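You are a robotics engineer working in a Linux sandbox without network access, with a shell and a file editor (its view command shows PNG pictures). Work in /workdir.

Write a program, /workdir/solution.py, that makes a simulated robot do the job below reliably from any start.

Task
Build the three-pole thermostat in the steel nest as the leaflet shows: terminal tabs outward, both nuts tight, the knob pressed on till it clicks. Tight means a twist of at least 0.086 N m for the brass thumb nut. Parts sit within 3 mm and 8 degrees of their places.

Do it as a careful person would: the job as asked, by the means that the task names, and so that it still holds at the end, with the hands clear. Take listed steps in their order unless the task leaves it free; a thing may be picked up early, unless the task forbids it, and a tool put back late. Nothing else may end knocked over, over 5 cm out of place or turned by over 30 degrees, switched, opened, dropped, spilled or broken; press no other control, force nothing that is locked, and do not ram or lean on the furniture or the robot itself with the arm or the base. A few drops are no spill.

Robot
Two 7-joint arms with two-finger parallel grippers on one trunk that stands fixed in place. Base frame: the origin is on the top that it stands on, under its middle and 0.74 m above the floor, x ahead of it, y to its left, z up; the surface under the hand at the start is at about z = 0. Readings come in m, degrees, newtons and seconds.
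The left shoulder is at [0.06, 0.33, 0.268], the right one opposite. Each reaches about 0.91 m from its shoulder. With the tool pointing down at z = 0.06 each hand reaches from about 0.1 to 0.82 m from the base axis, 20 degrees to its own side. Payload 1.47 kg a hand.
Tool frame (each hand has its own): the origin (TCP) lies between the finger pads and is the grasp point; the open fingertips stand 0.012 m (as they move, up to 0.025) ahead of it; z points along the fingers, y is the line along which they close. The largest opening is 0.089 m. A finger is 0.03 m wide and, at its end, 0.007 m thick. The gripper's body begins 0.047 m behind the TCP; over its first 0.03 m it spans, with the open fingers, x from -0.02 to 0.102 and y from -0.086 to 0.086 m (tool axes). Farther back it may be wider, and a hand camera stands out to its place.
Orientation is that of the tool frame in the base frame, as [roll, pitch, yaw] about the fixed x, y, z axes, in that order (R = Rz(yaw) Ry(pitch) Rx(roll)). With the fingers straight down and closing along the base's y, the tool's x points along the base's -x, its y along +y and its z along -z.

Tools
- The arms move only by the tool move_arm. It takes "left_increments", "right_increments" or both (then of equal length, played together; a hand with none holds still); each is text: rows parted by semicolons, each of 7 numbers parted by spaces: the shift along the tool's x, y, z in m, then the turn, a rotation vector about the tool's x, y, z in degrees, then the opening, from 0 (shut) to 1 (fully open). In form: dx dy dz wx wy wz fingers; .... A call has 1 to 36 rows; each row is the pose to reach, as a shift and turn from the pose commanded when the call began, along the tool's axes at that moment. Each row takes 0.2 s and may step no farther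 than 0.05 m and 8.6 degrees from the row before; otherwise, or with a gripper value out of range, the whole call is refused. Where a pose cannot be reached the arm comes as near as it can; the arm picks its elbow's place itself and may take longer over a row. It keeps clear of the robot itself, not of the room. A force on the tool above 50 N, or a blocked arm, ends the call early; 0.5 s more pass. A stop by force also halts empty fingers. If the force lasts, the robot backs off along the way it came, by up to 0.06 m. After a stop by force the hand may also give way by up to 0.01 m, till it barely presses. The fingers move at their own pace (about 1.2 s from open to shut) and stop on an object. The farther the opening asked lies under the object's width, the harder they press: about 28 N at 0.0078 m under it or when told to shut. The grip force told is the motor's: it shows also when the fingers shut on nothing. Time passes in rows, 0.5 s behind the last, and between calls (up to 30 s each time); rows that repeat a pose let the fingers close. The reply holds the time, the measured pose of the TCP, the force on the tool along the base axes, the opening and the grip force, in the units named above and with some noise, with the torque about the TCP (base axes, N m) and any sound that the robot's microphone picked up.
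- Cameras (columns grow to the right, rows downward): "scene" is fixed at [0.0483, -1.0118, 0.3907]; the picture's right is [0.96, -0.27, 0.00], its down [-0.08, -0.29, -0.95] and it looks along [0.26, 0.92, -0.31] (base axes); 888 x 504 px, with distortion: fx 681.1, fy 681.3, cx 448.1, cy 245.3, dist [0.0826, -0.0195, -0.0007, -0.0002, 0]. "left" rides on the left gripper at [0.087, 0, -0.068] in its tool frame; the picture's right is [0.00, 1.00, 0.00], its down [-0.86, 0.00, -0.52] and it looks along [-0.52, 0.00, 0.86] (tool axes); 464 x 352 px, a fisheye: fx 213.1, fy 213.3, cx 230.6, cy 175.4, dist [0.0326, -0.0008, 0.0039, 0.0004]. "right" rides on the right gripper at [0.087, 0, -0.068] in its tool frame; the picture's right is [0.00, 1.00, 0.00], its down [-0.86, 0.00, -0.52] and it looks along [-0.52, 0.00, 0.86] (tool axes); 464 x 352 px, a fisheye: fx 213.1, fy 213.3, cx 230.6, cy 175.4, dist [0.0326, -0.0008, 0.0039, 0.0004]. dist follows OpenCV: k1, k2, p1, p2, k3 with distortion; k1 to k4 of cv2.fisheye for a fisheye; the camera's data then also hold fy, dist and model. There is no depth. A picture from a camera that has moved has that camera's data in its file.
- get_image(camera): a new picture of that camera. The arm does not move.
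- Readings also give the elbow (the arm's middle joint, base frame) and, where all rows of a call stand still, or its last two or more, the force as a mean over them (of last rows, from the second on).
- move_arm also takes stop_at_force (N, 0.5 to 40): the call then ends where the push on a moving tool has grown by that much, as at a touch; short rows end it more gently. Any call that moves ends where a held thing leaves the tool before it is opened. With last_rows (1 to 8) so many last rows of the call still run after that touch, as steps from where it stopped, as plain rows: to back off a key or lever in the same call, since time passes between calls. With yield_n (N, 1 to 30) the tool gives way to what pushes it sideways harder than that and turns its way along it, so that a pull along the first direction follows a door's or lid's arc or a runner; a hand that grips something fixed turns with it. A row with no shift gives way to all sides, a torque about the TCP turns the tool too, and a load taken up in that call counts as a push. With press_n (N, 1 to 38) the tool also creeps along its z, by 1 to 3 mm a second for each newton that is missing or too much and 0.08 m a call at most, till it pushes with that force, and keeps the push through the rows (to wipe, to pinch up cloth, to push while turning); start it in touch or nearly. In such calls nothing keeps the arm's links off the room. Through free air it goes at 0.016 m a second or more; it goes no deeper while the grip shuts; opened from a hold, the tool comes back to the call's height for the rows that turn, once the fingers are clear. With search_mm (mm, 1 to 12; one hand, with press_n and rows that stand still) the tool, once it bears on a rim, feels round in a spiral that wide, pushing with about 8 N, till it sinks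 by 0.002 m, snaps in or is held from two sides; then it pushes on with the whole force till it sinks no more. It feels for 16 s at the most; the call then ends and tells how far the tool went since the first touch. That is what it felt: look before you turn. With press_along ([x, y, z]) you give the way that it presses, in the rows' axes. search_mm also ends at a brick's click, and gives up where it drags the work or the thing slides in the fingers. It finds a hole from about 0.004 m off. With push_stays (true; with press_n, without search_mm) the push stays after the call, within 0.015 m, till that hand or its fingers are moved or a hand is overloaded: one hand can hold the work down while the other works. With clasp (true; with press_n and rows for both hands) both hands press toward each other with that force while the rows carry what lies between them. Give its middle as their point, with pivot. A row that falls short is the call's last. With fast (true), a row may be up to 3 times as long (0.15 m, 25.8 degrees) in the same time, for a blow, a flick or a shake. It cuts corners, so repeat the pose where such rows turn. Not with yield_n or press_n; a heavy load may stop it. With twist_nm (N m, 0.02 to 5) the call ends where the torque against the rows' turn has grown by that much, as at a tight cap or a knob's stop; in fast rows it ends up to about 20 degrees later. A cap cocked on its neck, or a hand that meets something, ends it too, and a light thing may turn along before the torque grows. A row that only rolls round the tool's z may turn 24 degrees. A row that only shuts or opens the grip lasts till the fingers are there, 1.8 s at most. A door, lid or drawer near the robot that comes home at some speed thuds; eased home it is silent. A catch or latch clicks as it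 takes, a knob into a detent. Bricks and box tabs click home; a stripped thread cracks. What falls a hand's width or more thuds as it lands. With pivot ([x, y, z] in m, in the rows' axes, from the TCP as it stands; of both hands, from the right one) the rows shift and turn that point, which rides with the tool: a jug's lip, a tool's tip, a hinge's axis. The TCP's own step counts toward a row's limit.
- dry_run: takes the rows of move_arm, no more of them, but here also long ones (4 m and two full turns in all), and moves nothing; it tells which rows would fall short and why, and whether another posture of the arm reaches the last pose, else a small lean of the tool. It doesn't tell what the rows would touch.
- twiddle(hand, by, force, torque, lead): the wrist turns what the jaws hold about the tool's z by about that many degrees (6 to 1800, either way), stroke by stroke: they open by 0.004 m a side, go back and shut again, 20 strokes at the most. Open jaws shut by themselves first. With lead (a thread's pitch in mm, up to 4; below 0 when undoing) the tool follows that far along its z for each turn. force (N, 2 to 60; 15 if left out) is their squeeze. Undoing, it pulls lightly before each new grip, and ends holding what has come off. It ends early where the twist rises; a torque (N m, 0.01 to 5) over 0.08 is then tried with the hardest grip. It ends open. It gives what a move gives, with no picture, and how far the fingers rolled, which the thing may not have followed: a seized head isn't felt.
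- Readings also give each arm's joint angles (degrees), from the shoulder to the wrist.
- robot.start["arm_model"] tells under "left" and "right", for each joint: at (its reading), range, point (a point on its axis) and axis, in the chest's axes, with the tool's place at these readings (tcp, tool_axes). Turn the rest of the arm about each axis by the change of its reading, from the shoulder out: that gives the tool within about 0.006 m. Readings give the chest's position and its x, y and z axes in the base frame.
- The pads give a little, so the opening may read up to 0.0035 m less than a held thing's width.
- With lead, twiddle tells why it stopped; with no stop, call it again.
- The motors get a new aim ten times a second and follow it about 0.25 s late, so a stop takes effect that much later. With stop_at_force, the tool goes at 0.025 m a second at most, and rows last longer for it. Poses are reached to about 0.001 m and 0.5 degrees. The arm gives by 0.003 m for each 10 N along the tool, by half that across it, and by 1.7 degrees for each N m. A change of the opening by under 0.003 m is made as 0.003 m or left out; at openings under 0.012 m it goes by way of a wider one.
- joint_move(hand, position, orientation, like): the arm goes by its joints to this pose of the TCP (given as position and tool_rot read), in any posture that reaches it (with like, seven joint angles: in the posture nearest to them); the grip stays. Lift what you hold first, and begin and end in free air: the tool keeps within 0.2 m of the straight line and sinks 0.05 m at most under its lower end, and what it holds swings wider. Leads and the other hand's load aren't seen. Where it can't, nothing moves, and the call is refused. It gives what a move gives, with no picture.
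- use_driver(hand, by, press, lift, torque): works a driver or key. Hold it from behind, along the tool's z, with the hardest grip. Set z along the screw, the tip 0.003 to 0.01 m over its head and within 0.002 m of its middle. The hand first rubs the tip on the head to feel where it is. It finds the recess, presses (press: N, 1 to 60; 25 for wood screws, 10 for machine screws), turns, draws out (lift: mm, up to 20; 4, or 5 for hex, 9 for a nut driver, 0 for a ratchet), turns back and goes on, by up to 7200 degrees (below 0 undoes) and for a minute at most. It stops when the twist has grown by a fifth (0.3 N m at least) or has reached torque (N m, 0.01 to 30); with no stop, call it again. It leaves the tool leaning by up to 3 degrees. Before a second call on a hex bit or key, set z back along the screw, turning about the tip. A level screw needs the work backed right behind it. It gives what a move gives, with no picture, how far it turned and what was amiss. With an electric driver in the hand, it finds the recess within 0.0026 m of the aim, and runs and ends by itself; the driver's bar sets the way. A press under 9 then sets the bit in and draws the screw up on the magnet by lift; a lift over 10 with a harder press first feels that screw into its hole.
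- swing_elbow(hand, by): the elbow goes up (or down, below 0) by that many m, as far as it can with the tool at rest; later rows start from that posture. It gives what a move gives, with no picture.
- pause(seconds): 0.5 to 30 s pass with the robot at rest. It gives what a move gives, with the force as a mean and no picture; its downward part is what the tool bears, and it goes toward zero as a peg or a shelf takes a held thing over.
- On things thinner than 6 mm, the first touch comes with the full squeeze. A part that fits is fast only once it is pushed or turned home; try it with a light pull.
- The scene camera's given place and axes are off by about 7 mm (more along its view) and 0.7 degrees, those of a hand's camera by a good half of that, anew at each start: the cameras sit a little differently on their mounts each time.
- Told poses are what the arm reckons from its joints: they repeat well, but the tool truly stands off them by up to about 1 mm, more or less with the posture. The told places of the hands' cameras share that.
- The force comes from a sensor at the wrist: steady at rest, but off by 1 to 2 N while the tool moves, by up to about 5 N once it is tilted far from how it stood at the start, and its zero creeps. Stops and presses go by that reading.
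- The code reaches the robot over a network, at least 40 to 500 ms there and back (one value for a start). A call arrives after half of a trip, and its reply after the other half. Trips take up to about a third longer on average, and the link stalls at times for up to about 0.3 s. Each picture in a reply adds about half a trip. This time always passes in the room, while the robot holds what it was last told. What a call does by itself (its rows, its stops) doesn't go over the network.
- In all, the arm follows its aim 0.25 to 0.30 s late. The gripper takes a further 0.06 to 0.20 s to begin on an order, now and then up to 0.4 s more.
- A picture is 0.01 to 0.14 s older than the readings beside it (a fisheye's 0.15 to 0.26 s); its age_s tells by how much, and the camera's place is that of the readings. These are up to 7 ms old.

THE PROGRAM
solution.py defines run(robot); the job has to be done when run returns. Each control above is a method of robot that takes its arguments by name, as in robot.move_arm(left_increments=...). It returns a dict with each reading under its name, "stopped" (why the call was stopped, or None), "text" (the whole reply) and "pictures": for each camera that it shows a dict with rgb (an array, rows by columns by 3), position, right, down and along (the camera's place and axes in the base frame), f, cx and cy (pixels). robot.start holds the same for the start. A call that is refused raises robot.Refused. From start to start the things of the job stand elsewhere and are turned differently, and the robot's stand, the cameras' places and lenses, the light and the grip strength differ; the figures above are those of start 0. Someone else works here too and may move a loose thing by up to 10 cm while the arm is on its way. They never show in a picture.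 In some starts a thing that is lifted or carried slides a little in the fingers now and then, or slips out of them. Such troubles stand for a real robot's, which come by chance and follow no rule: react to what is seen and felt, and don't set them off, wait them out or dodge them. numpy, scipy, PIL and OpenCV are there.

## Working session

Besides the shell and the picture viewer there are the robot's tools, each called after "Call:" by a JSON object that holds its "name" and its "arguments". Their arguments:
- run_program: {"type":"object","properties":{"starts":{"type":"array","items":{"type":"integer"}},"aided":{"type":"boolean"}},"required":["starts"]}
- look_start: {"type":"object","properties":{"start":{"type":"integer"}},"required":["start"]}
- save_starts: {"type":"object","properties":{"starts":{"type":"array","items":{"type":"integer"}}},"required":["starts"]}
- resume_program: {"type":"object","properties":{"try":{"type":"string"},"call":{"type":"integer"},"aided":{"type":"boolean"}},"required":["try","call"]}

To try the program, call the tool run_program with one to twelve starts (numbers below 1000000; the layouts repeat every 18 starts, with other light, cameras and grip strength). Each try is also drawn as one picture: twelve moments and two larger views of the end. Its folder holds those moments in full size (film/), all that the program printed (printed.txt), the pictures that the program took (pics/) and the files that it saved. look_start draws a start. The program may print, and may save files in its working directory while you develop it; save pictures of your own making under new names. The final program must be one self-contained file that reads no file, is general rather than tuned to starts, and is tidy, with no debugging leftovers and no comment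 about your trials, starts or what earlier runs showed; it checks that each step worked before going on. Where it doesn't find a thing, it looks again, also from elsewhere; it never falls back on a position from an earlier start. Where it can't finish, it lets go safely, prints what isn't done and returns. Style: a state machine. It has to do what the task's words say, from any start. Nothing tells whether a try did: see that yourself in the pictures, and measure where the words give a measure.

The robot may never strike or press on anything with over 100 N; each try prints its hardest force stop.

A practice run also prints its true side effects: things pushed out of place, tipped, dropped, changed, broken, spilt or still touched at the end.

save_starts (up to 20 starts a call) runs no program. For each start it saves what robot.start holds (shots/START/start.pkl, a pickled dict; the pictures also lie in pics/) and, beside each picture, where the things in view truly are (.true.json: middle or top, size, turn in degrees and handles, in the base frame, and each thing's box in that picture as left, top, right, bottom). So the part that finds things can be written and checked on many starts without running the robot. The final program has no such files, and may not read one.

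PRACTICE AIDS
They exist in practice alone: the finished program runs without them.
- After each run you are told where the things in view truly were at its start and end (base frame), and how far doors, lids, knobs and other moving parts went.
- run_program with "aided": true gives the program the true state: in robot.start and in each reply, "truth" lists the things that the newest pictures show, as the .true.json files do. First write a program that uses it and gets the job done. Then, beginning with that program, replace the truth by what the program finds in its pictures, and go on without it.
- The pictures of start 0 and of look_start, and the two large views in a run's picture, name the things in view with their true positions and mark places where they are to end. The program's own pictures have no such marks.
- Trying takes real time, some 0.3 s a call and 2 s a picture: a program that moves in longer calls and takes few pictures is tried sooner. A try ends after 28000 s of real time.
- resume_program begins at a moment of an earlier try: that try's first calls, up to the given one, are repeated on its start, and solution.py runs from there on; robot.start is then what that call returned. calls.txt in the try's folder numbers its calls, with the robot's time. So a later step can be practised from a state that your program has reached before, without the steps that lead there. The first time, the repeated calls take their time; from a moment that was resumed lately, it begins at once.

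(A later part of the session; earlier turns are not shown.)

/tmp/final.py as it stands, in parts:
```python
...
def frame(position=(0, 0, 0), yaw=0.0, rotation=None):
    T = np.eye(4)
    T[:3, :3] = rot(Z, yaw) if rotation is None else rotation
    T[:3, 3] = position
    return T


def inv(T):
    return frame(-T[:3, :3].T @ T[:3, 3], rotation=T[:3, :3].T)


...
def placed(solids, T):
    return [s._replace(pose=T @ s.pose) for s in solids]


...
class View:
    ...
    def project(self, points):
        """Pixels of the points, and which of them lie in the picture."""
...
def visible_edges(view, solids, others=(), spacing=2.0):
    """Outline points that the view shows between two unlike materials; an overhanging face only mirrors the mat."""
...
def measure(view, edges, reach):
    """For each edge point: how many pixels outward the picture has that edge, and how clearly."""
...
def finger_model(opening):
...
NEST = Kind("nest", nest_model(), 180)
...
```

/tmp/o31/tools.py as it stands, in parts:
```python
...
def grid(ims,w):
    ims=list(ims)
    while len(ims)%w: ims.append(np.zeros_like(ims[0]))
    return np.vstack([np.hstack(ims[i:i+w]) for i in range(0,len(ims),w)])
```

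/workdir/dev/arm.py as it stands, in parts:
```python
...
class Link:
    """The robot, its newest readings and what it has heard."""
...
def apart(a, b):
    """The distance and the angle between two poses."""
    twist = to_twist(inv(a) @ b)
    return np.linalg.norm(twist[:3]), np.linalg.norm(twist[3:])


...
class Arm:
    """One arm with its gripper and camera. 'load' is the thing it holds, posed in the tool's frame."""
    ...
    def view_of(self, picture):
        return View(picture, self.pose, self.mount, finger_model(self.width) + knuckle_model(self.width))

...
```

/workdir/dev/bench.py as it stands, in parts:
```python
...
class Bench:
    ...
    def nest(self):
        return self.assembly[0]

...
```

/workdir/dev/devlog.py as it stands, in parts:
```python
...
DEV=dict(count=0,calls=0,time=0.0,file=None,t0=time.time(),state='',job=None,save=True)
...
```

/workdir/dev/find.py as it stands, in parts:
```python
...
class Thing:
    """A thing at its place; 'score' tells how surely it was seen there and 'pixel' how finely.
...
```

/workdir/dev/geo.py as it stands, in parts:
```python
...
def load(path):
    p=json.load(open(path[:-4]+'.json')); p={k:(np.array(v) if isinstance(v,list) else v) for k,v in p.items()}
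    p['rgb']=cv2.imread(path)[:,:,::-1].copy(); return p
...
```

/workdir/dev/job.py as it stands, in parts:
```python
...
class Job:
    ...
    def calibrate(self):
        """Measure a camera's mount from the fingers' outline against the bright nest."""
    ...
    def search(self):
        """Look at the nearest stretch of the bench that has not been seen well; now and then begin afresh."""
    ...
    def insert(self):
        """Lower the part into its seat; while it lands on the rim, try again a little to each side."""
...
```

Call:
{"name": "run_program", "arguments": {"starts": [320,321,322,323,324,325,326,327,328,329,330,331]}}

```text
start 320: the program ran to its end; ended at 2551 s after 969 calls; force stops 0; side effects: none; picture: runs/063_start320/film.png
truly, at the start (base frame, m): ceramic switch body middle [0.09, 0.184, 0.036], turned -30.0 degrees; brass terminal middle [0.224, 0.181, 0.013], turned -94.0 degrees; brass terminal middle [0.224, 0.136, 0.013], turned -89.0 degrees; brass terminal middle [0.224, 0.092, 0.013], turned -84.0 degrees; brass terminal middle [0.27, 0.181, 0.013], turned -94.0 degrees; brass terminal middle [0.27, 0.136, 0.013], turned -89.0 degrees; brass terminal middle [0.27, 0.092, 0.013], turned -84.0 degrees; contact bridge middle [0.397, 0.219, 0.02], turned -86.0 degrees; contact bridge middle [0.397, 0.175, 0.02], turned -90.0 degrees; contact bridge middle [0.398, 0.131, 0.02], turned -94.0 degrees; pusher yoke middle [0.254, -0.484, 0.005], turned -19.0 degrees; sensor capsule middle [0.166, -0.19, 0.008], turned 50.0 degrees; spindle bracket middle [0.385, -0.046, 0.016], turned -18.0 degrees; brass thumb nut middle [0.337, -0.219, 0.005], turned 100.0 degrees; brass thumb nut middle [0.359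, -0.288, 0.005], turned 46.0 degrees; dial knob middle [0.464, -0.458, 0.01], turned -122.0 degrees
truly, at the end (base frame, m): ceramic switch body middle [0.28, -0.05, 0.048], turned -90.0 degrees; brass terminal middle [0.256, -0.032, 0.029], turned -90.0 degrees; brass terminal middle [0.256, -0.051, 0.029], turned -90.0 degrees; brass terminal middle [0.256, -0.07, 0.029], turned -90.0 degrees; contact bridge middle [0.28, -0.031, 0.035], turned -90.0 degrees; contact bridge middle [0.28, -0.069, 0.035], turned 90.0 degrees; contact bridge middle [0.28, -0.051, 0.036], turned -90.0 degrees; pusher yoke middle [0.28, -0.051, 0.055], turned 90.0 degrees; sensor capsule middle [0.281, -0.051, 0.064], turned -89.0 degrees; spindle bracket middle [0.28, -0.051, 0.084], turned -89.0 degrees; brass thumb nut middle [0.28, -0.085, 0.081], turned 98.0 degrees; brass thumb nut middle [0.28, -0.015, 0.081], turned 51.0 degrees; dial knob middle [0.28, -0.051, 0.097], turned -1.0 degrees
carry: stopped in row 11 (right hand): the held thing left the tool; the commanded pose is now the measured one
carry: stopped in row 6 (right hand): the held thing left the tool; the commanded pose is now the measured one
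The thermostat is built.

start 321: the program ran to its end; ended at 1214 s after 464 calls; force stops 0; side effects: none; picture: runs/063_start321/film.png
truly, at the start (base frame, m): ceramic switch body middle [0.322, 0.293, 0.036], turned 26.0 degrees; brass terminal middle [0.271, 0.147, 0.013], turned -112.0 degrees; brass terminal middle [0.257, 0.105, 0.013], turned -107.0 degrees; brass terminal middle [0.243, 0.063, 0.013], turned -102.0 degrees; brass terminal middle [0.315, 0.133, 0.013], turned -112.0 degrees; brass terminal middle [0.301, 0.091, 0.013], turned -107.0 degrees; brass terminal middle [0.287, 0.049, 0.013], turned -102.0 degrees; contact bridge middle [0.465, 0.037, 0.02], turned -99.0 degrees; contact bridge middle [0.456, -0.006, 0.02], turned -103.0 degrees; contact bridge middle [0.447, -0.049, 0.02], turned -107.0 degrees; pusher yoke middle [0.365, -0.39, 0.005], turned -10.0 degrees; sensor capsule middle [0.345, -0.277, 0.008], turned -85.0 degrees; spindle bracket middle [0.483, -0.29, 0.016], turned -131.0 degrees; brass thumb nut middle [0.514, -0.58, 0.005], turned -120.0 degrees; brass thumb nut middle [0.592, -0.391, 0.005], turned -170.0 degrees; dial knob middle [0.29, -0.47, 0.01], turned 30.0 degrees
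truly, at the end (base frame, m): ceramic switch body middle [0.38, -0.15, 0.048], turned -90.0 degrees; brass terminal middle [0.355, -0.151, 0.029], turned -90.0 degrees; brass terminal middle [0.403, -0.151, 0.029], turned 90.0 degrees; brass terminal middle [0.355, -0.17, 0.029], turned -90.0 degrees; brass terminal middle [0.403, -0.17, 0.029], turned 90.0 degrees; brass terminal middle [0.355, -0.131, 0.029], turned -92.0 degrees; brass terminal middle [0.403, -0.131, 0.029], turned 90.0 degrees; contact bridge middle [0.379, -0.131, 0.035], turned -90.0 degrees; contact bridge middle [0.379, -0.15, 0.036], turned -90.0 degrees; contact bridge middle [0.379, -0.169, 0.035], turned -90.0 degrees; pusher yoke middle [0.379, -0.15, 0.055], turned 90.0 degrees; sensor capsule middle [0.381, -0.151, 0.064], turned -89.0 degrees; spindle bracket middle [0.38, -0.151, 0.084], turned -90.0 degrees; brass thumb nut middle [0.379, -0.115, 0.081], turned -76.0 degrees; brass thumb nut middle [0.379, -0.185, 0.081], turned -175.0 degrees; dial knob middle [0.38, -0.151, 0.097], turned 89.0 degrees
The thermostat is built.

start 322: the program ran to its end; ended at 1323 s after 527 calls; force stops 0; side effects: none; picture: runs/063_start322/film.png
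truly, at the start (base frame, m): ceramic switch body middle [0.391, 0.348, 0.036], turned 74.0 degrees; brass terminal middle [0.304, 0.177, 0.013], turned -92.0 degrees; brass terminal middle [0.306, 0.132, 0.013], turned -87.0 degrees; brass terminal middle [0.308, 0.088, 0.013], turned -82.0 degrees; brass terminal middle [0.35, 0.178, 0.013], turned -92.0 degrees; brass terminal middle [0.352, 0.134, 0.013], turned -87.0 degrees; brass terminal middle [0.354, 0.09, 0.013], turned -82.0 degrees; contact bridge middle [0.489, 0.131, 0.02], turned -81.0 degrees; contact bridge middle [0.494, 0.087, 0.02], turned -85.0 degrees; contact bridge middle [0.499, 0.043, 0.02], turned -89.0 degrees; pusher yoke middle [0.189, -0.028, 0.005], turned -1.0 degrees; sensor capsule middle [0.627, -0.371, 0.008], turned 48.0 degrees; spindle bracket middle [0.246, -0.317, 0.016], turned 118.0 degrees; brass thumb nut middle [0.483, -0.21, 0.005], turned -40.0 degrees; brass thumb nut middle [0.404, -0.436, 0.005], turned -168.0 degrees; dial knob middle [0.507, -0.267, 0.01], turned -89.0 degrees
truly, at the end (base frame, m): ceramic switch body middle [0.38, -0.05, 0.048], turned -90.0 degrees; brass terminal middle [0.403, -0.05, 0.029], turned 90.0 degrees; brass terminal middle [0.355, -0.05, 0.029], turned -90.0 degrees; brass terminal middle [0.403, -0.031, 0.029], turned 90.0 degrees; brass terminal middle [0.403, -0.069, 0.029], turned 90.0 degrees; brass terminal middle [0.355, -0.031, 0.029], turned -90.0 degrees; brass terminal middle [0.356, -0.069, 0.029], turned -90.0 degrees; contact bridge middle [0.38, -0.069, 0.035], turned -90.0 degrees; contact bridge middle [0.379, -0.032, 0.035], turned -90.0 degrees; contact bridge middle [0.379, -0.05, 0.036], turned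 -90.0 degrees; pusher yoke middle [0.38, -0.051, 0.055], turned -89.0 degrees; sensor capsule middle [0.382, -0.051, 0.064], turned -87.0 degrees; spindle bracket middle [0.379, -0.05, 0.084], turned -90.0 degrees; brass thumb nut middle [0.38, -0.085, 0.081], turned -34.0 degrees; dial knob middle [0.379, -0.05, 0.097], turned -59.0 degrees
carry: stopped in row 9 (right hand): the held thing left the tool; the commanded pose is now the measured one
The thermostat is built.

start 323: the program ran to its end; ended at 1243 s after 450 calls; force stops 1, the hardest at 50 N; side effects: none; picture: runs/063_start323/film.png
truly, at the start (base frame, m): ceramic switch body middle [0.388, 0.384, 0.036], turned 136.0 degrees; brass terminal middle [0.204, 0.105, 0.013], turned -108.0 degrees; brass terminal middle [0.193, 0.062, 0.013], turned -103.0 degrees; brass terminal middle [0.182, 0.019, 0.013], turned -98.0 degrees; brass terminal middle [0.249, 0.094, 0.013], turned -108.0 degrees; brass terminal middle [0.238, 0.051, 0.013], turned -103.0 degrees; brass terminal middle [0.227, 0.008, 0.013], turned -98.0 degrees; contact bridge middle [0.413, 0.186, 0.02], turned -62.0 degrees; contact bridge middle [0.432, 0.146, 0.02], turned -66.0 degrees; contact bridge middle [0.45, 0.106, 0.02], turned -70.0 degrees; pusher yoke middle [0.45, -0.448, 0.005], turned 131.0 degrees; sensor capsule middle [0.391, -0.294, 0.008], turned -91.0 degrees; spindle bracket middle [0.27, -0.292, 0.016], turned 26.0 degrees; brass thumb nut middle [0.271, -0.187, 0.005], turned -109.0 degrees; brass thumb nut middle [0.373, -0.164, 0.005], turned 69.0 degrees; dial knob middle [0.537, -0.066, 0.01], turned 7.0 degrees
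truly, at the end (base frame, m): ceramic switch body middle [0.38, -0.05, 0.048], turned 90.0 degrees; brass terminal middle [0.356, -0.049, 0.029], turned -91.0 degrees; brass terminal middle [0.404, -0.049, 0.029], turned 90.0 degrees; brass terminal middle [0.356, -0.069, 0.029], turned -90.0 degrees; brass terminal middle [0.404, -0.069, 0.029], turned 90.0 degrees; brass terminal middle [0.355, -0.031, 0.029], turned -89.0 degrees; brass terminal middle [0.404, -0.031, 0.029], turned 90.0 degrees; contact bridge middle [0.38, -0.031, 0.035], turned -89.0 degrees; contact bridge middle [0.38, -0.049, 0.036], turned -90.0 degrees; pusher yoke middle [0.379, -0.05, 0.055], turned -89.0 degrees; sensor capsule middle [0.382, -0.05, 0.064], turned -90.0 degrees; spindle bracket middle [0.379, -0.05, 0.084], turned 90.0 degrees; brass thumb nut middle [0.38, -0.085, 0.081], turned -81.0 degrees; brass thumb nut middle [0.38, -0.015, 0.081], turned 27.0 degrees; dial knob middle [0.379, -0.05, 0.097], turned -37.0 degrees
The thermostat is built.

start 324: the program ran to its end; ended at 1597 s after 573 calls; force stops 0; side effects: none; picture: runs/063_start324/film.png
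truly, at the start (base frame, m): ceramic switch body middle [0.222, 0.233, 0.036], turned -124.0 degrees; brass terminal middle [0.195, 0.076, 0.013], turned -107.0 degrees; brass terminal middle [0.185, 0.032, 0.013], turned -102.0 degrees; brass terminal middle [0.176, -0.011, 0.013], turned -97.0 degrees; brass terminal middle [0.24, 0.065, 0.013], turned -107.0 degrees; brass terminal middle [0.23, 0.022, 0.013], turned -102.0 degrees; brass terminal middle [0.221, -0.021, 0.013], turned -97.0 degrees; contact bridge middle [0.404, 0.064, 0.02], turned -59.0 degrees; contact bridge middle [0.425, 0.025, 0.02], turned -63.0 degrees; contact bridge middle [0.445, -0.013, 0.02], turned -67.0 degrees; pusher yoke middle [0.222, -0.238, 0.005], turned 136.0 degrees; sensor capsule middle [0.492, -0.486, 0.008], turned -2.0 degrees; spindle bracket middle [0.331, -0.487, 0.016], turned -163.0 degrees; brass thumb nut middle [0.334, -0.254, 0.005], turned 84.0 degrees; brass thumb nut middle [0.395, -0.363, 0.005], turned 162.0 degrees; dial knob middle [0.413, -0.23, 0.01], turned 33.0 degrees
truly, at the end (base frame, m): ceramic switch body middle [0.33, -0.15, 0.048], turned 90.0 degrees; brass terminal middle [0.307, -0.131, 0.029], turned -90.0 degrees; brass terminal middle [0.307, -0.15, 0.029], turned -90.0 degrees; brass terminal middle [0.355, -0.169, 0.029], turned 90.0 degrees; brass terminal middle [0.355, -0.131, 0.029], turned 89.0 degrees; brass terminal middle [0.307, -0.169, 0.029], turned -90.0 degrees; contact bridge middle [0.33, -0.131, 0.035], turned -89.0 degrees; contact bridge middle [0.33, -0.169, 0.035], turned -90.0 degrees; contact bridge middle [0.331, -0.151, 0.036], turned -90.0 degrees; pusher yoke middle [0.331, -0.15, 0.055], turned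 91.0 degrees; sensor capsule middle [0.333, -0.151, 0.064], turned -89.0 degrees; spindle bracket middle [0.331, -0.151, 0.084], turned -90.0 degrees; brass thumb nut middle [0.33, -0.115, 0.081], turned 87.0 degrees; brass thumb nut middle [0.33, -0.185, 0.081], turned 151.0 degrees; dial knob middle [0.331, -0.151, 0.097], turned 3.0 degrees
grasp: the fingers did not get hold of the terminal
carry: stopped in row 6 (right hand): the held thing left the tool; the commanded pose is now the measured one
The thermostat is built.

start 325: the program ran to its end; ended at 1345 s after 500 calls; force stops 0; side effects: none; picture: runs/063_start325/film.png
truly, at the start (base frame, m): ceramic switch body middle [0.42, 0.32, 0.036], turned 54.0 degrees; brass terminal middle [0.183, 0.194, 0.013], turned -78.0 degrees; brass terminal middle [0.195, 0.151, 0.013], turned -73.0 degrees; brass terminal middle [0.207, 0.108, 0.013], turned -68.0 degrees; brass terminal middle [0.227, 0.206, 0.013], turned -78.0 degrees; brass terminal middle [0.239, 0.163, 0.013], turned -73.0 degrees; brass terminal middle [0.251, 0.121, 0.013], turned -68.0 degrees; contact bridge middle [0.384, 0.157, 0.02], turned -75.0 degrees; contact bridge middle [0.394, 0.114, 0.02], turned -79.0 degrees; contact bridge middle [0.403, 0.071, 0.02], turned -83.0 degrees; pusher yoke middle [0.387, -0.336, 0.005], turned -133.0 degrees; sensor capsule middle [0.159, -0.082, 0.008], turned -39.0 degrees; spindle bracket middle [0.38, -0.23, 0.016], turned 155.0 degrees; brass thumb nut middle [0.264, -0.116, 0.005], turned 66.0 degrees; brass thumb nut middle [0.182, -0.259, 0.005], turned 15.0 degrees; dial knob middle [0.353, -0.135, 0.01], turned -6.0 degrees
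truly, at the end (base frame, m): ceramic switch body middle [0.33, -0.05, 0.048], turned -90.0 degrees; brass terminal middle [0.306, -0.05, 0.029], turned -90.0 degrees; brass terminal middle [0.307, -0.069, 0.029], turned -88.0 degrees; brass terminal middle [0.355, -0.069, 0.029], turned 90.0 degrees; brass terminal middle [0.354, -0.049, 0.029], turned 90.0 degrees; brass terminal middle [0.306, -0.031, 0.029], turned -90.0 degrees; brass terminal middle [0.354, -0.031, 0.029], turned 90.0 degrees; contact bridge middle [0.33, -0.031, 0.035], turned -89.0 degrees; contact bridge middle [0.331, -0.069, 0.035], turned -90.0 degrees; contact bridge middle [0.33, -0.05, 0.036], turned -90.0 degrees; pusher yoke middle [0.331, -0.05, 0.055], turned -89.0 degrees; sensor capsule middle [0.333, -0.051, 0.064], turned -90.0 degrees; spindle bracket middle [0.33, -0.05, 0.084], turned -90.0 degrees; brass thumb nut middle [0.33, -0.085, 0.081], turned 132.0 degrees; brass thumb nut middle [0.33, -0.015, 0.081], turned 90.0 degrees; dial knob middle [0.33, -0.05, 0.097], turned -7.0 degrees
The thermostat is built.

start 326: the program ran to its end; ended at 1221 s after 456 calls; force stops 0; side effects: none; picture: runs/063_start326/film.png
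truly, at the start (base frame, m): ceramic switch body middle [0.266, 0.337, 0.036], turned 144.0 degrees; brass terminal middle [0.225, 0.053, 0.013], turned -89.0 degrees; brass terminal middle [0.229, 0.008, 0.013], turned -84.0 degrees; brass terminal middle [0.234, -0.036, 0.013], turned -79.0 degrees; brass terminal middle [0.271, 0.057, 0.013], turned -89.0 degrees; brass terminal middle [0.275, 0.013, 0.013], turned -84.0 degrees; brass terminal middle [0.279, -0.032, 0.013], turned -79.0 degrees; contact bridge middle [0.481, 0.132, 0.02], turned -74.0 degrees; contact bridge middle [0.491, 0.09, 0.02], turned -78.0 degrees; contact bridge middle [0.501, 0.047, 0.02], turned -82.0 degrees; pusher yoke middle [0.286, -0.297, 0.005], turned -143.0 degrees; sensor capsule middle [0.227, -0.144, 0.008], turned -88.0 degrees; spindle bracket middle [0.487, -0.315, 0.016], turned -40.0 degrees; brass thumb nut middle [0.436, -0.108, 0.005], turned 42.0 degrees; brass thumb nut middle [0.336, -0.18, 0.005], turned -59.0 degrees; dial knob middle [0.346, -0.414, 0.01], turned -52.0 degrees
truly, at the end (base frame, m): ceramic switch body middle [0.38, -0.1, 0.048], turned 90.0 degrees; brass terminal middle [0.355, -0.081, 0.029], turned -91.0 degrees; brass terminal middle [0.404, -0.101, 0.029], turned 91.0 degrees; brass terminal middle [0.355, -0.12, 0.029], turned -91.0 degrees; brass terminal middle [0.404, -0.119, 0.029], turned 90.0 degrees; brass terminal middle [0.356, -0.1, 0.029], turned -90.0 degrees; brass terminal middle [0.404, -0.082, 0.029], turned 90.0 degrees; contact bridge middle [0.38, -0.119, 0.035], turned -90.0 degrees; contact bridge middle [0.379, -0.1, 0.036], turned -90.0 degrees; contact bridge middle [0.379, -0.082, 0.035], turned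 -90.0 degrees; pusher yoke middle [0.38, -0.101, 0.055], turned -90.0 degrees; sensor capsule middle [0.382, -0.101, 0.064], turned -89.0 degrees; spindle bracket middle [0.38, -0.1, 0.084], turned -90.0 degrees; brass thumb nut middle [0.38, -0.135, 0.081], turned -18.0 degrees; brass thumb nut middle [0.38, -0.065, 0.081], turned -54.0 degrees; dial knob middle [0.38, -0.1, 0.097], turned -7.0 degrees
The thermostat is built.

start 327: the program ran to its end; ended at 1373 s after 556 calls; force stops 0; side effects: none; picture: runs/063_start327/film.png
truly, at the start (base frame, m): ceramic switch body middle [0.839, -0.09, 0.036], turned 129.0 degrees; brass terminal middle [0.643, 0.054, 0.013], turned 166.0 degrees; brass terminal middle [0.6, 0.061, 0.013], turned 171.0 degrees; brass terminal middle [0.556, 0.069, 0.013], turned 176.0 degrees; brass terminal middle [0.635, 0.008, 0.013], turned 166.0 degrees; brass terminal middle [0.592, 0.016, 0.013], turned 171.0 degrees; brass terminal middle [0.548, 0.024, 0.013], turned 176.0 degrees; contact bridge middle [0.598, -0.128, 0.02], turned -147.0 degrees; contact bridge middle [0.56, -0.15, 0.02], turned -151.0 degrees; contact bridge middle [0.522, -0.172, 0.02], turned -155.0 degrees; pusher yoke middle [0.323, 0.164, 0.005], turned -68.0 degrees; sensor capsule middle [0.262, -0.113, 0.008], turned 92.0 degrees; spindle bracket middle [0.245, 0.0, 0.016], turned 6.0 degrees; brass thumb nut middle [0.135, 0.068, 0.005], turned 117.0 degrees; brass thumb nut middle [0.078, -0.217, 0.005], turned -53.0 degrees; dial knob middle [0.158, 0.237, 0.01], turned -149.0 degrees
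truly, at the end (base frame, m): ceramic switch body middle [0.4, -0.03, 0.048], turned 180.0 degrees; brass terminal middle [0.418, -0.005, 0.029], turned -180.0 degrees; brass terminal middle [0.419, -0.053, 0.029], turned 0.0 degrees; brass terminal middle [0.399, -0.006, 0.029], turned -180.0 degrees; brass terminal middle [0.38, -0.054, 0.029], turned 0.0 degrees; brass terminal middle [0.4, -0.054, 0.029], turned 0.0 degrees; brass terminal middle [0.38, -0.006, 0.029], turned 179.0 degrees; contact bridge middle [0.418, -0.029, 0.035], turned -180.0 degrees; contact bridge middle [0.38, -0.029, 0.035], turned 180.0 degrees; contact bridge middle [0.399, -0.03, 0.036], turned 180.0 degrees; pusher yoke middle [0.4, -0.029, 0.055], turned 0.0 degrees; sensor capsule middle [0.4, -0.031, 0.064], turned -179.0 degrees; spindle bracket middle [0.4, -0.029, 0.084], turned 0.0 degrees; brass thumb nut middle [0.365, -0.03, 0.081], turned 85.0 degrees; brass thumb nut middle [0.435, -0.03, 0.081], turned -112.0 degrees; dial knob middle [0.4, -0.029, 0.097], turned 106.0 degrees
grasp: the fingers did not get hold of the yoke
The thermostat is built.

start 328: the program ran to its end; ended at 1328 s after 526 calls; force stops 0; side effects: none; picture: runs/063_start328/film.png
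truly, at the start (base frame, m): ceramic switch body middle [0.5, 0.165, 0.036], turned -30.0 degrees; brass terminal middle [0.318, 0.08, 0.013], turned -110.0 degrees; brass terminal middle [0.305, 0.037, 0.013], turned -105.0 degrees; brass terminal middle [0.293, -0.005, 0.013], turned -100.0 degrees; brass terminal middle [0.362, 0.067, 0.013], turned -110.0 degrees; brass terminal middle [0.35, 0.025, 0.013], turned -105.0 degrees; brass terminal middle [0.337, -0.018, 0.013], turned -100.0 degrees; contact bridge middle [0.484, -0.022, 0.02], turned -80.0 degrees; contact bridge middle [0.489, -0.066, 0.02], turned -84.0 degrees; contact bridge middle [0.494, -0.11, 0.02], turned -88.0 degrees; pusher yoke middle [0.466, -0.432, 0.005], turned -156.0 degrees; sensor capsule middle [0.405, -0.316, 0.008], turned 103.0 degrees; spindle bracket middle [0.233, -0.218, 0.016], turned 103.0 degrees; brass thumb nut middle [0.656, -0.473, 0.005], turned 172.0 degrees; brass thumb nut middle [0.218, -0.341, 0.005], turned -149.0 degrees; dial knob middle [0.517, -0.241, 0.01], turned -172.0 degrees
truly, at the end (base frame, m): ceramic switch body middle [0.38, -0.2, 0.048], turned -90.0 degrees; brass terminal middle [0.404, -0.2, 0.029], turned 91.0 degrees; brass terminal middle [0.404, -0.219, 0.029], turned 90.0 degrees; brass terminal middle [0.356, -0.201, 0.029], turned -90.0 degrees; brass terminal middle [0.356, -0.22, 0.029], turned -90.0 degrees; contact bridge middle [0.38, -0.219, 0.035], turned -89.0 degrees; pusher yoke middle [0.38, -0.2, 0.055], turned -90.0 degrees; sensor capsule middle [0.383, -0.2, 0.064], turned -90.0 degrees; spindle bracket middle [0.381, -0.2, 0.084], turned 90.0 degrees; brass thumb nut middle [0.38, -0.235, 0.081], turned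 149.0 degrees; dial knob middle [0.381, -0.2, 0.097], turned -172.0 degrees
The thermostat is built.

start 329: the program ran to its end; ended at 1228 s after 507 calls; force stops 0; side effects: none; picture: runs/063_start329/film.png
truly, at the start (base frame, m): ceramic switch body middle [0.157, -0.187, 0.036], turned 30.0 degrees; brass terminal middle [0.267, -0.093, 0.013], turned 1.0 degrees; brass terminal middle [0.311, -0.089, 0.013], turned 6.0 degrees; brass terminal middle [0.356, -0.085, 0.013], turned 11.0 degrees; brass terminal middle [0.263, -0.047, 0.013], turned 1.0 degrees; brass terminal middle [0.307, -0.043, 0.013], turned 6.0 degrees; brass terminal middle [0.351, -0.039, 0.013], turned 11.0 degrees; contact bridge middle [0.249, 0.144, 0.02], turned 30.0 degrees; contact bridge middle [0.288, 0.165, 0.02], turned 26.0 degrees; contact bridge middle [0.327, 0.185, 0.02], turned 22.0 degrees; pusher yoke middle [0.455, 0.124, 0.005], turned 65.0 degrees; sensor capsule middle [0.54, -0.114, 0.008], turned -56.0 degrees; spindle bracket middle [0.79, 0.02, 0.016], turned 52.0 degrees; brass thumb nut middle [0.79, -0.087, 0.005], turned -128.0 degrees; brass thumb nut middle [0.599, 0.034, 0.005], turned -89.0 degrees; dial knob middle [0.697, -0.135, 0.01], turned -13.0 degrees
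truly, at the end (base frame, m): ceramic switch body middle [0.499, 0.03, 0.048], turned 0.0 degrees; brass terminal middle [0.5, 0.005, 0.029], turned 0.0 degrees; brass terminal middle [0.481, 0.005, 0.029], turned 0.0 degrees; brass terminal middle [0.519, 0.006, 0.029], turned 0.0 degrees; contact bridge middle [0.481, 0.029, 0.035], turned 1.0 degrees; contact bridge middle [0.5, 0.029, 0.036], turned 0.0 degrees; contact bridge middle [0.519, 0.029, 0.035], turned 0.0 degrees; pusher yoke middle [0.5, 0.029, 0.055], turned 0.0 degrees; sensor capsule middle [0.5, 0.032, 0.064], turned 1.0 degrees; spindle bracket middle [0.499, 0.03, 0.084], turned 0.0 degrees; brass thumb nut middle [0.464, 0.03, 0.081], turned -137.0 degrees; brass thumb nut middle [0.534, 0.03, 0.081], turned -97.0 degrees; dial knob middle [0.499, 0.03, 0.097], turned 1.0 degrees; bridge tray middle [0.288, 0.165, 0.007], turned 27.0 degrees; leaflet middle [0.618, 0.298, 0.133], turned 1.0 degrees
The thermostat is built.

start 330: the program ran to its end; ended at 1334 s after 530 calls; force stops 1, the hardest at 50 N; side effects: none; picture: runs/063_start330/film.png
truly, at the start (base frame, m): ceramic switch body middle [0.474, -0.125, 0.036], turned 63.0 degrees; brass terminal middle [0.227, 0.11, 0.013], turned -131.0 degrees; brass terminal middle [0.2, 0.075, 0.013], turned -126.0 degrees; brass terminal middle [0.174, 0.039, 0.013], turned -121.0 degrees; brass terminal middle [0.264, 0.083, 0.013], turned -131.0 degrees; brass terminal middle [0.237, 0.047, 0.013], turned -126.0 degrees; brass terminal middle [0.21, 0.012, 0.013], turned -121.0 degrees; contact bridge middle [0.4, 0.075, 0.02], turned -65.0 degrees; contact bridge middle [0.416, 0.034, 0.02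], turned -69.0 degrees; contact bridge middle [0.432, -0.007, 0.02], turned -73.0 degrees; pusher yoke middle [0.527, -0.571, 0.005], turned 1.0 degrees; sensor capsule middle [0.503, -0.392, 0.008], turned -79.0 degrees; spindle bracket middle [0.173, -0.442, 0.016], turned 24.0 degrees; brass thumb nut middle [0.396, -0.264, 0.005], turned -45.0 degrees; brass thumb nut middle [0.293, -0.371, 0.005], turned -34.0 degrees; dial knob middle [0.34, -0.311, 0.01], turned 10.0 degrees
truly, at the end (base frame, m): ceramic switch body middle [0.38, -0.15, 0.048], turned 90.0 degrees; brass terminal middle [0.356, -0.131, 0.029], turned -90.0 degrees; brass terminal middle [0.356, -0.15, 0.029], turned -90.0 degrees; brass terminal middle [0.405, -0.169, 0.029], turned 90.0 degrees; brass terminal middle [0.357, -0.169, 0.029], turned -90.0 degrees; brass terminal middle [0.405, -0.15, 0.029], turned 90.0 degrees; contact bridge middle [0.38, -0.131, 0.035], turned -89.0 degrees; contact bridge middle [0.38, -0.169, 0.035], turned -90.0 degrees; contact bridge middle [0.38, -0.15, 0.036], turned -90.0 degrees; pusher yoke middle [0.38, -0.15, 0.055], turned 90.0 degrees; sensor capsule middle [0.382, -0.15, 0.064], turned -90.0 degrees; spindle bracket middle [0.381, -0.15, 0.084], turned 90.0 degrees; brass thumb nut middle [0.38, -0.185, 0.081], turned -10.0 degrees; brass thumb nut middle [0.38, -0.115, 0.081], turned -164.0 degrees; dial knob middle [0.381, -0.15, 0.097], turned 55.0 degrees
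calibrate: the left camera does not show the fingers clearly
calibrate: the left camera does not show the fingers clearly
calibrate: the left camera does not show the fingers clearly
calibrate: the left camera does not show the fingers clearly
calibrate: the left camera does not show the fingers clearly
The thermostat is built.

start 331: the program ran to its end; ended at 1482 s after 575 calls; force stops 0; side effects: none; picture: runs/063_start331/film.png
truly, at the start (base frame, m): ceramic switch body middle [0.269, 0.3, 0.036], turned -129.0 degrees; brass terminal middle [0.209, 0.113, 0.013], turned -94.0 degrees; brass terminal middle [0.209, 0.069, 0.013], turned -89.0 degrees; brass terminal middle [0.209, 0.024, 0.013], turned -84.0 degrees; brass terminal middle [0.255, 0.114, 0.013], turned -94.0 degrees; brass terminal middle [0.255, 0.069, 0.013], turned -89.0 degrees; brass terminal middle [0.255, 0.025, 0.013], turned -84.0 degrees; contact bridge middle [0.435, 0.144, 0.02], turned -112.0 degrees; contact bridge middle [0.416, 0.104, 0.02], turned -116.0 degrees; contact bridge middle [0.397, 0.064, 0.02], turned -120.0 degrees; pusher yoke middle [0.198, -0.129, 0.005], turned 25.0 degrees; sensor capsule middle [0.446, -0.113, 0.008], turned -22.0 degrees; spindle bracket middle [0.292, -0.257, 0.016], turned 87.0 degrees; brass thumb nut middle [0.305, -0.416, 0.005], turned 156.0 degrees; brass thumb nut middle [0.447, -0.429, 0.005], turned -69.0 degrees; dial knob middle [0.386, -0.277, 0.01], turned -109.0 degrees
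truly, at the end (base frame, m): ceramic switch body middle [0.33, -0.1, 0.048], turned -90.0 degrees; brass terminal middle [0.305, -0.082, 0.029], turned -90.0 degrees; brass terminal middle [0.306, -0.12, 0.029], turned -89.0 degrees; brass terminal middle [0.306, -0.101, 0.029], turned -90.0 degrees; pusher yoke middle [0.329, -0.1, 0.055], turned 91.0 degrees; sensor capsule middle [0.332, -0.1, 0.064], turned -88.0 degrees; spindle bracket middle [0.33, -0.1, 0.084], turned 90.0 degrees; brass thumb nut middle [0.33, -0.135, 0.081], turned 42.0 degrees; dial knob middle [0.33, -0.1, 0.097], turned -33.0 degrees
carry: stopped in row 6 (right hand): the held thing left the tool; the commanded pose is now the measured one
grasp: the fingers did not get hold of the nut
The thermostat is built.
```

```bash
cd /workdir; cmp solution.py old/final063.py && echo same; for s in 320 323 330; do ls runs/063_start$s; ls runs/063_start$s/pics | wc -l; done; ls runs/063_start330/pics | head -70 | tr '\n' ' '; grep -n -i "force\|stop" runs/063_start323/calls.txt runs/063_start330/calls.txt | head; tail -4 runs/063_start323/calls.txt; cat /tmp/pics.py
```

```text
same
calls.txt
film
film.png
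pics
printed.txt
solution.py
300
calls.txt
film
film.png
pics
printed.txt
solution.py
118
calls.txt
film
film.png
pics
printed.txt
solution.py
160
000_left.json 000_left.png 000_right.json 000_right.png 000_scene.json 000_scene.png 007_left.json 007_left.png 013_left.json 013_left.png 016_left.json 016_left.png 018_left.json 018_left.png 024_left.json 024_left.png 030_left.json 030_left.png 033_left.json 033_left.png 035_left.json 035_left.png 045_left.json 045_left.png 051_left.json 051_left.png 054_left.json 054_left.png 056_left.json 056_left.png 062_left.json 062_left.png 068_left.json 068_left.png 071_left.json 071_left.png 073_left.json 073_left.png 079_left.json 079_left.png 085_left.json 085_left.png 088_left.json 088_left.png 090_left.json 090_left.png 096_left.json 096_left.png 102_left.json 102_left.png 104_left.json 104_left.png 107_left.json 107_left.png 123_right.json 123_right.png 128_right.json 128_right.png 131_right.json 131_right.png 133_right.json 133_right.png 138_right.json 138_right.png 148_right.json 148_right.png 156_right.json 156_right.png 161_right.json 161_right.png 447 1235.7 s move_arm
448 1238.1 s move_arm
449 1240.6 s move_arm
450 1243.1 s move_arm
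import sys; sys.path.insert(0,'/workdir/dev')
from tools import *
ims=[]
for p in sys.argv[2:]:
    f=glob.glob('/workdir/runs/%s*.pkl'%p)[0]; v=restore(f); im=np.ascontiguousarray((255*(v.rgb/255)**0.75).astype(np.uint8)[::-1,::-1,::-1])
    cv2.putText(im,p[4:],(5,345),0,0.5,(255,255,255),1); ims.append(im)
cv2.imwrite('/tmp/a.png',grid(ims,int(sys.argv[1])))
```

```bash
cd /workdir/runs; python - <<'E'
import cv2,numpy as np,glob
ims=[]
for n in '013 016 018 030 051 085 102 104'.split():
    im=cv2.imread(f'063_start330/pics/{n}_left.png')[::-1,::-1].copy(); cv2.putText(im,n,(5,345),0,0.6,(0,255,255),2); ims.append(im)
cv2.imwrite('/tmp/a.png',np.vstack([np.hstack(ims[:4]),np.hstack(ims[4:])]))
E
cat 063_start330/printed.txt; cat 063_start330/pics/013_left.json | tr -d ' \n' | cut -c1-600
```

```text
calibrate: the left camera does not show the fingers clearly
calibrate: the left camera does not show the fingers clearly
calibrate: the left camera does not show the fingers clearly
calibrate: the left camera does not show the fingers clearly
calibrate: the left camera does not show the fingers clearly
The thermostat is built.
{"position":[0.2817,-0.1571,0.1179],"right":[0.0129,0.9999,-0.0041],"down":[0.8559,-0.0089,0.5171],"along":[0.5169,-0.0102,-0.856],"f":213.1,"cx":230.6,"cy":175.4,"fy":213.3,"dist":[0.0326,-0.0008,0.0039,0.0004],"model":"fisheye","age_s":0.214}
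```

View /tmp/a.png

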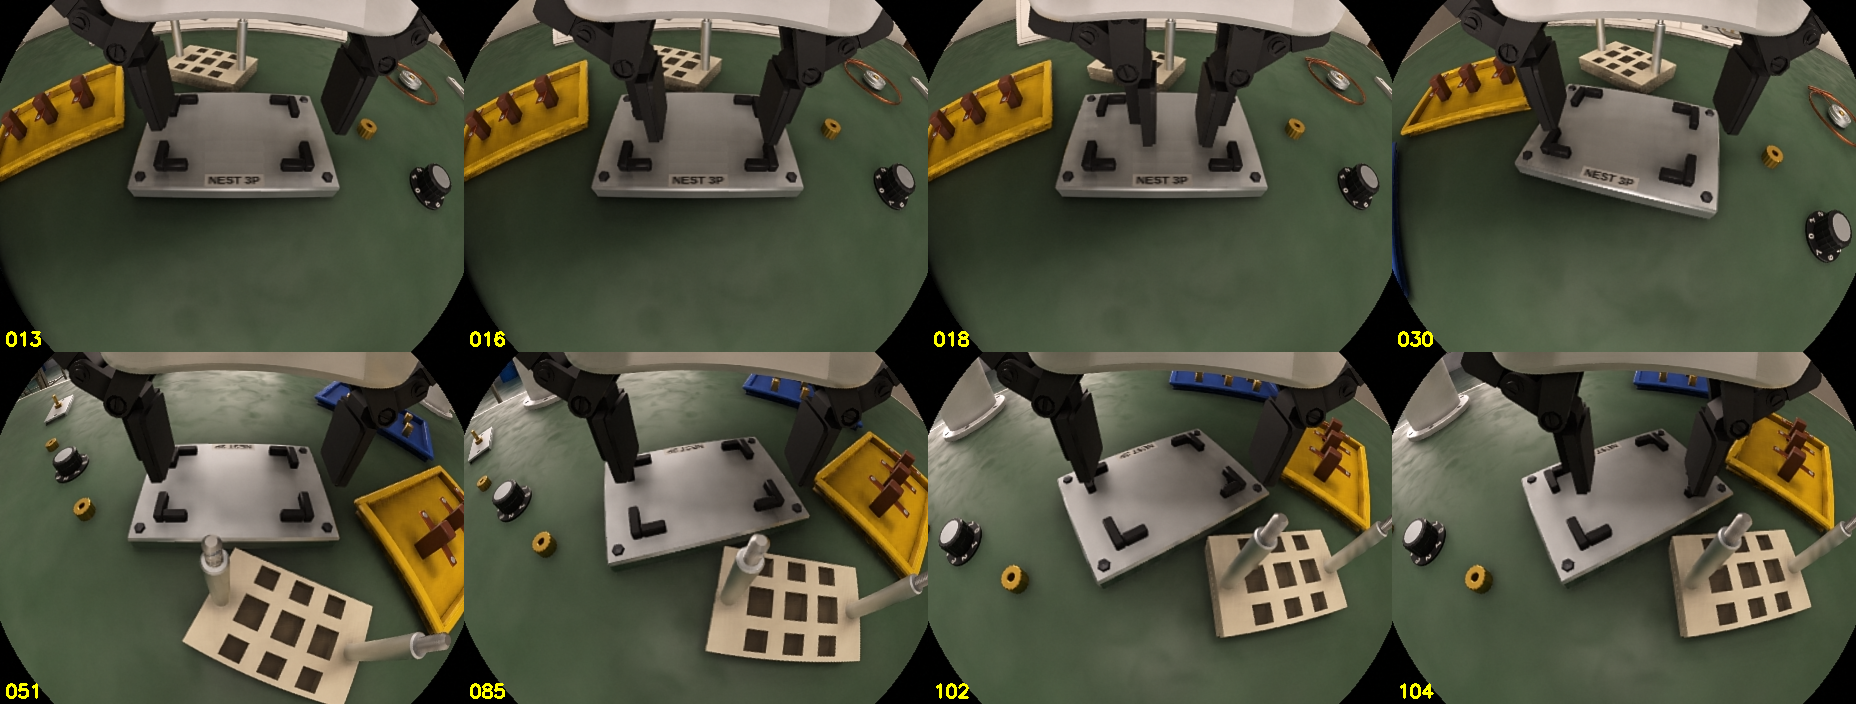

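```bash
cd /workdir/dev; grep -n "^class View" -A40 vis.py | head -60; grep -n "^def visible_edges" -A32 vis.py; grep -n "^def measure" -A40 vis.py; grep -n "^def robust_step" -A14 vis.py; grep -h " cal " ../runs/04[5-9]_start*/log.txt ../runs/05[0-4]_start*/log.txt 2>/dev/null | awk '{print $(NF-1)}' | sort -n | awk '{a[NR]=$1} END{print NR, a[1],a[2],a[3],a[4],a[int(NR/10)],a[int(NR/2)],a[NR]}'
```

```text
178:class View:
179-    """A picture of a hand's fisheye camera, with the camera's pose and the hand's own solids."""
180-
181-    def __init__(self, picture, tool, mount, hand):
182-        self.rgb = np.asarray(picture["rgb"], np.float32)
183-        self.focal = np.array([picture["f"], picture["fy"]], float)
184-        self.centre = np.array([picture["cx"], picture["cy"]], float)
185-        self.dist = np.array(picture["dist"], float)
186-        self.tool, self.pose, self.hand = tool, tool @ mount, placed(hand, tool)
187-
188-    @property
189-    def eye(self):
190-        return self.pose[:3, 3]
191-
192-    def bent(self, angle):
193-        t, d = angle ** 2, self.dist
194-        return angle * (1 + t * (d[0] + t * (d[1] + t * (d[2] + t * d[3]))))
195-
196-    def project(self, points):
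197-        """Pixels of the points, and which of them lie in the picture."""
198-        q = (points - self.eye) @ self.pose[:3, :3]
199-        radius = np.hypot(q[..., 0], q[..., 1]) + 1e-9
200-        angle = np.arctan2(radius, q[..., 2])
201-        scale = self.bent(np.minimum(angle, 1.5)) / radius
202-        u, v = (q[..., k] * scale * self.focal[k] + self.centre[k] for k in (0, 1))
203-        height, width = self.rgb.shape[:2]
204-        return np.stack([u, v], -1), (u > 1) & (u < width - 2) & (v > 1) & (v < height - 2) & (angle < 1.05)
205-
206-    def rays(self, stride):
207-        """The direction of every so many pixels."""
208-        v, u = np.mgrid[:self.rgb.shape[0]:stride, :self.rgb.shape[1]:stride]
209-        plane = (np.stack([u, v], -1) + (stride - 1) / 2 - self.centre) / self.focal
210-        angles = np.linspace(0, 1.5, 60)
211-        angle = np.interp(np.linalg.norm(plane, axis=-1), self.bent(angles), angles)[..., None]
212-        return np.concatenate([unit(plane) * np.sin(angle), np.cos(angle)], -1) @ self.pose[:3, :3].T
213-
214-    def sample(self, points):
215-        """Colours at a two-dimensional array of points."""
216-        return cv2.remap(self.rgb, self.project(points)[0].astype(np.float32), None, cv2.INTER_LINEAR)
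217-
218-
222:def visible_edges(view, solids, others=(), spacing=2.0):
223-    """Outline points that the view shows between two unlike materials; an overhanging face only mirrors the mat."""
224-    eye, scene = view.eye, list(solids) + list(others) + view.hand
225-    pixel = np.linalg.norm(solids[0].pose[:3, 3] - eye) / view.focal[0]
226-    pieces = [silhouette(s, eye, spacing * pixel) for s in solids]
227-    point, normal = (np.concatenate([p[k] for p in pieces]) for k in (0, 1))
228-    number = np.concatenate([np.full(len(p[0]), i) for i, p in enumerate(pieces)])
229-    own = np.array([s.material for s in solids])[number]
230-    slack = np.array([0.42 * s.fillet * (s.shape != "ring") for s in solids])[number]
231-    size = np.linalg.norm(point - eye, axis=1) / view.focal[0]
232-    offsets = np.stack([-1.5 * size, -0.4 * size, 0.4 * size + slack, 2.0 * size + slack])
233-    probes = point + offsets[..., None] * normal
234-    depth, material, _ = (a.reshape(4, -1) for a in cast(scene, eye, unit(probes - eye).reshape(-1, 3)))
235-    reach = size * view.focal[0]
236-    keep = (material[0] == own) & (material[1] == own) & (material[2] == material[3]) & (material[2] != own)
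237-    keep &= (depth[2] > reach - 2.5 - 3 * size) & (depth[1] < reach + 6) & (material[2] != UNKNOWN) & (own != UNKNOWN)
238-    keep &= view.project(probes[3])[1] & view.project(probes[0])[1]
239-    inner = eye + np.minimum(depth[0], 2 * reach)[:, None] * unit(probes[0] - eye)
240-    upward = [normals_of(s, inner[number == i])[:, 2] * (s.shape == "box") for i, s in enumerate(solids)]
241-    keep &= np.concatenate(upward) > -0.3
242-    step = PALETTE[material[2]] - PALETTE[own]
243-    keep &= np.linalg.norm(step, axis=1) > 20
244-    return Edges(point[keep], normal[keep], size[keep], step[keep], number[keep])
245-
246-
247-def measure(view, edges, reach):
248-    """For each edge point: how many pixels outward the picture has that edge, and how clearly."""
249-    if not len(edges.point):
250-        return np.zeros(0), np.zeros(0)
251-    offsets = np.arange(-reach - 3, reach + 3.1, 0.5)
252-    line = edges.point[:, None] + offsets[:, None] * (edges.normal * edges.pixel[:, None])[:, None]
253-    sideways = (np.cross(edges.normal, unit(edges.point - view.eye)) * edges.pixel[:, None])[:, None]
254-    profile = sum(view.sample(line + k * sideways) for k in (-1, 0, 1)) / 3
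247:def measure(view, edges, reach):
248-    """For each edge point: how many pixels outward the picture has that edge, and how clearly."""
249-    if not len(edges.point):
250-        return np.zeros(0), np.zeros(0)
251-    offsets = np.arange(-reach - 3, reach + 3.1, 0.5)
252-    line = edges.point[:, None] + offsets[:, None] * (edges.normal * edges.pixel[:, None])[:, None]
253-    sideways = (np.cross(edges.normal, unit(edges.point - view.eye)) * edges.pixel[:, None])[:, None]
254-    profile = sum(view.sample(line + k * sideways) for k in (-1, 0, 1)) / 3
255-    x = np.arange(-4, 5) * 0.5
256-    kernel = x * np.exp(-x ** 2 / (2 * 0.7 ** 2))
257-    kernel = (kernel / (kernel @ x))[None].astype(np.float32)
258-    slope = cv2.filter2D(profile, -1, kernel)[:, 5:-5]
259-    sharp = np.linalg.norm(cv2.filter2D((profile / 255) ** 1.6, -1, kernel)[:, 5:-5], axis=-1)
260-    offsets, level = offsets[5:-5], profile[:, 5:-5].mean(-1)
261-    strength = np.linalg.norm(slope, axis=-1)
262-    agreement = dot(unit(stretch_hue(slope)), unit(stretch_hue(edges.step))[:, None])
263-    clarity = strength / (8 + 0.08 * level) * np.clip(0.6 + 0.8 * agreement, 0, 1)
264-    score = np.sqrt(clarity) * np.exp(-0.5 * (offsets / (0.8 * reach)) ** 2)
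265-    peak = (strength[:, 1:-1] >= strength[:, :-2]) & (strength[:, 1:-1] > strength[:, 2:])
266-    rows, best = np.arange(len(score)), 1 + np.argmax(score[:, 1:-1] * peak, axis=1)
267-    weight = np.clip(clarity[rows, best] - 0.2, 0, 1) * peak[rows, best - 1]
268-    near = np.clip(best[:, None] + np.arange(-1, 2), 1, len(offsets) - 2)
269-    best = near[rows, np.argmax(sharp[rows[:, None], near], axis=1)]
270-    left, middle, right = (sharp[rows, best + k] for k in (-1, 0, 1))
271-    shift = np.clip(0.5 * (left - right) / np.minimum(left - 2 * middle + right, -1e-9), -1, 1)
272-    return offsets[best] + 0.5 * shift, weight
273-
274-
275-def stretch_hue(colours):
276-    return 3 * colours - 2 * colours.mean(-1, keepdims=True)
277-
278-
279-Fit = namedtuple("Fit", "pose quality count")
280-
281-
282-def leverage(edges, about):
283-    """How many pixels each edge point moves for a twist (mm, degrees) in the frame 'about'."""
284-    normal, arm = edges.normal @ about[:3, :3], apply(inv(about), edges.point)
285-    return np.hstack([normal, np.radians(np.cross(arm, normal))]) / edges.pixel[:, None]
286-
287-
288:def robust_step(lever, offset, weight, slack, so_far, scale):
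289-    """The step that best explains the offsets, held toward the start by the slack of each unknown."""
290-    stiffness, step = 1 / np.square(slack), np.zeros(len(slack))
291-    for _ in range(8):
292-        w = weight / (1 + ((offset - lever @ step) / scale) ** 2) / 0.5
293-        step = np.linalg.solve(lever.T @ (lever * w[:, None]) + np.diag(stiffness),
294-                               lever.T @ (w * offset) - stiffness * so_far)
295-    return step
296-
297-
298-def fit(views, solids, pose, slack, others=(), about=None, reaches=(9, 6, 4, 3, 2, 2)):
299-    """Move a model, by a twist in the frame 'about', till its outline lies on the pictures' edges."""
300-    about = frame(pose[:3, 3]) if about is None else about
301-    local, twist = inv(about) @ pose, np.zeros(6)
302-    for reach in reaches:
148 0.89 0.89 0.89 0.90 0.93 0.98 1.00
```

```bash
cd /workdir/dev; cat > tcal.py <<'E'
import sys,json; sys.path.insert(0,'/workdir/dev')
from tools import *
from job import *
import arm as A
def pic(d,n,h):
    p=json.load(open(f'/workdir/runs/{d}/pics/{n}_{h}.json')); p['rgb']=cv2.imread(f'/workdir/runs/{d}/pics/{n}_{h}.png')[...,::-1].copy(); return p
def campose(p):
    u,_,vt=np.linalg.svd(np.array([p[a] for a in('right','down','along')]).T); return frame(np.array(p['position'])*1000,rotation=u@vt)
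S=pickle.load(open('/workdir/shots/0/start.pkl','rb'))
class R: start=S
MOUNT=Arm(Link(R),'left').mount
class Replay(Arm):
    def __init__(s,d,h,ns): s.d,s.name,s.ns,s.mount,s.views=d,h,list(ns),MOUNT,[]
    def grip(s,o): s.w=o; s.p=pic(s.d,s.ns.pop(0),s.name)
    width=property(lambda s:s.w); pose=property(lambda s:campose(s.p)@inv(MOUNT))
    def look(s): s.views.append(s.view_of(s.p)); return s.views[-1]
def triples(d,h):
    ns=sorted(f.split('/')[-1][:3] for f in glob.glob(f'/workdir/runs/{d}/pics/*_{h}.json'))[1:30]
    P=[campose(pic(d,n,h)) for n in ns]
    return [ns[i:i+3] for i in range(len(ns)-2) if apart(P[i],P[i+2])[0]<2 and apart(P[i],P[i+2])[1]<1 and int(ns[i+2])-int(ns[i])<7]
if __name__=='__main__':
    DEV['file']=sys.stdout; d,h=sys.argv[1:3]; nest=Thing(NEST,frame((float(sys.argv[3]),float(sys.argv[4]),0),-90)); ims=[]
    for t in triples(d,h):
        a=Replay(d,h,t)
        try: a.calibrate(nest.solids); print(t,'ok')
        except Trouble: print(t,'FAILED')
        if len(ims)<3 or t==triples(d,h)[-1]:
            for v,w in zip(a.views,(88.9,56,24)):
                im=cv2.resize(np.ascontiguousarray((255*(v.rgb/255)**0.6).astype(np.uint8)[...,::-1]),None,fx=2,fy=2,interpolation=cv2.INTER_CUBIC)
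                e=visible_edges(v,placed(finger_model(w),v.tool),nest.solids); off,wt=measure(v,e,2)
                for (x,y),o,k in zip(v.project(e.points)[0],off,wt): cv2.circle(im,(int(2*x+1),int(2*y+1)),1,(0,255,0) if abs(o)<1 and k>0.1 else (0,0,255),-1)
                ims.append(im[380:660,150:750])
    cv2.imwrite('/tmp/a.png',grid(ims,3))
E
OMP_NUM_THREADS=1 python tcal.py 063_start330 left 380 -150
```

```text
   0    0.0 cal left [ 1.31  5.36  9.12  0.02 -0.27  0.58] 0.27 557
['013', '016', '018'] FAILEDTraceback (most recent call last):
  File "/workdir/dev/tcal.py", line 31, in <module>
    for (x,y),o,k in zip(v.project(e.points)[0],off,wt): cv2.circle(im,(int(2*x+1),int(2*y+1)),1,(0,255,0) if abs(o)<1 and k>0.1 else (0,0,255),-1)
                                   ^^^^^^^^
AttributeError: 'Edges' object has no attribute 'points'. Did you mean: 'point'?
```

```bash
cd /workdir/dev; sed -i 's/e\.points/e.point/' tcal.py; OMP_NUM_THREADS=1 python tcal.py 063_start330 left 380 -150; python - <<'E'
import glob,re,numpy as np
T={}
for f in glob.glob('/workdir/runs/0*_start*/log.txt'):
    for l in open(f):
        m=re.search(r' cal (\w+) \[(.*?)\] ([\d.]+)',l)
        if m and float(m.group(3))>.8: T[f.split('start')[1].split('/')[0],m.group(1)]=np.array(m.group(2).split(),float)
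A=np.array(list(T.values())); np.set_printoptions(precision=2,suppress=True)
print(len(A),'mean',A.mean(0),'sd',A.std(0),'max',abs(A).max(0))
E
```

```text
   0    0.0 cal left [ 1.31  5.36  9.12  0.02 -0.27  0.58] 0.27 557
['013', '016', '018'] FAILED
   0    0.0 cal left [ 1.36  2.23 14.73  0.08 -0.16  0.85] 0.23 582
['030', '033', '035'] FAILED
   0    0.0 cal left [ 4.83  4.13  0.79 -0.08 -0.13  0.12] 0.19 515
['051', '054', '056'] FAILED
   0    0.0 cal left [ 0.84  5.72  5.1  -0.14 -0.11 -0.42] 0.19 519
['068', '071', '073'] FAILED
   0    0.0 cal left [ 3.37  5.78  4.83 -0.02  0.03 -0.2 ] 0.10 519
['085', '088', '090'] FAILED
   0    0.0 cal left [ 1.49  0.79 13.51  0.21 -0.23 -0.34] 0.16 531
['102', '104', '107'] FAILED
210 mean [ 0.08 -0.04  0.09  0.05  0.1   0.01] sd [2.42 2.47 5.07 0.11 0.2  0.25] max [ 6.34  8.22 11.58  0.37  0.72  0.71]
```

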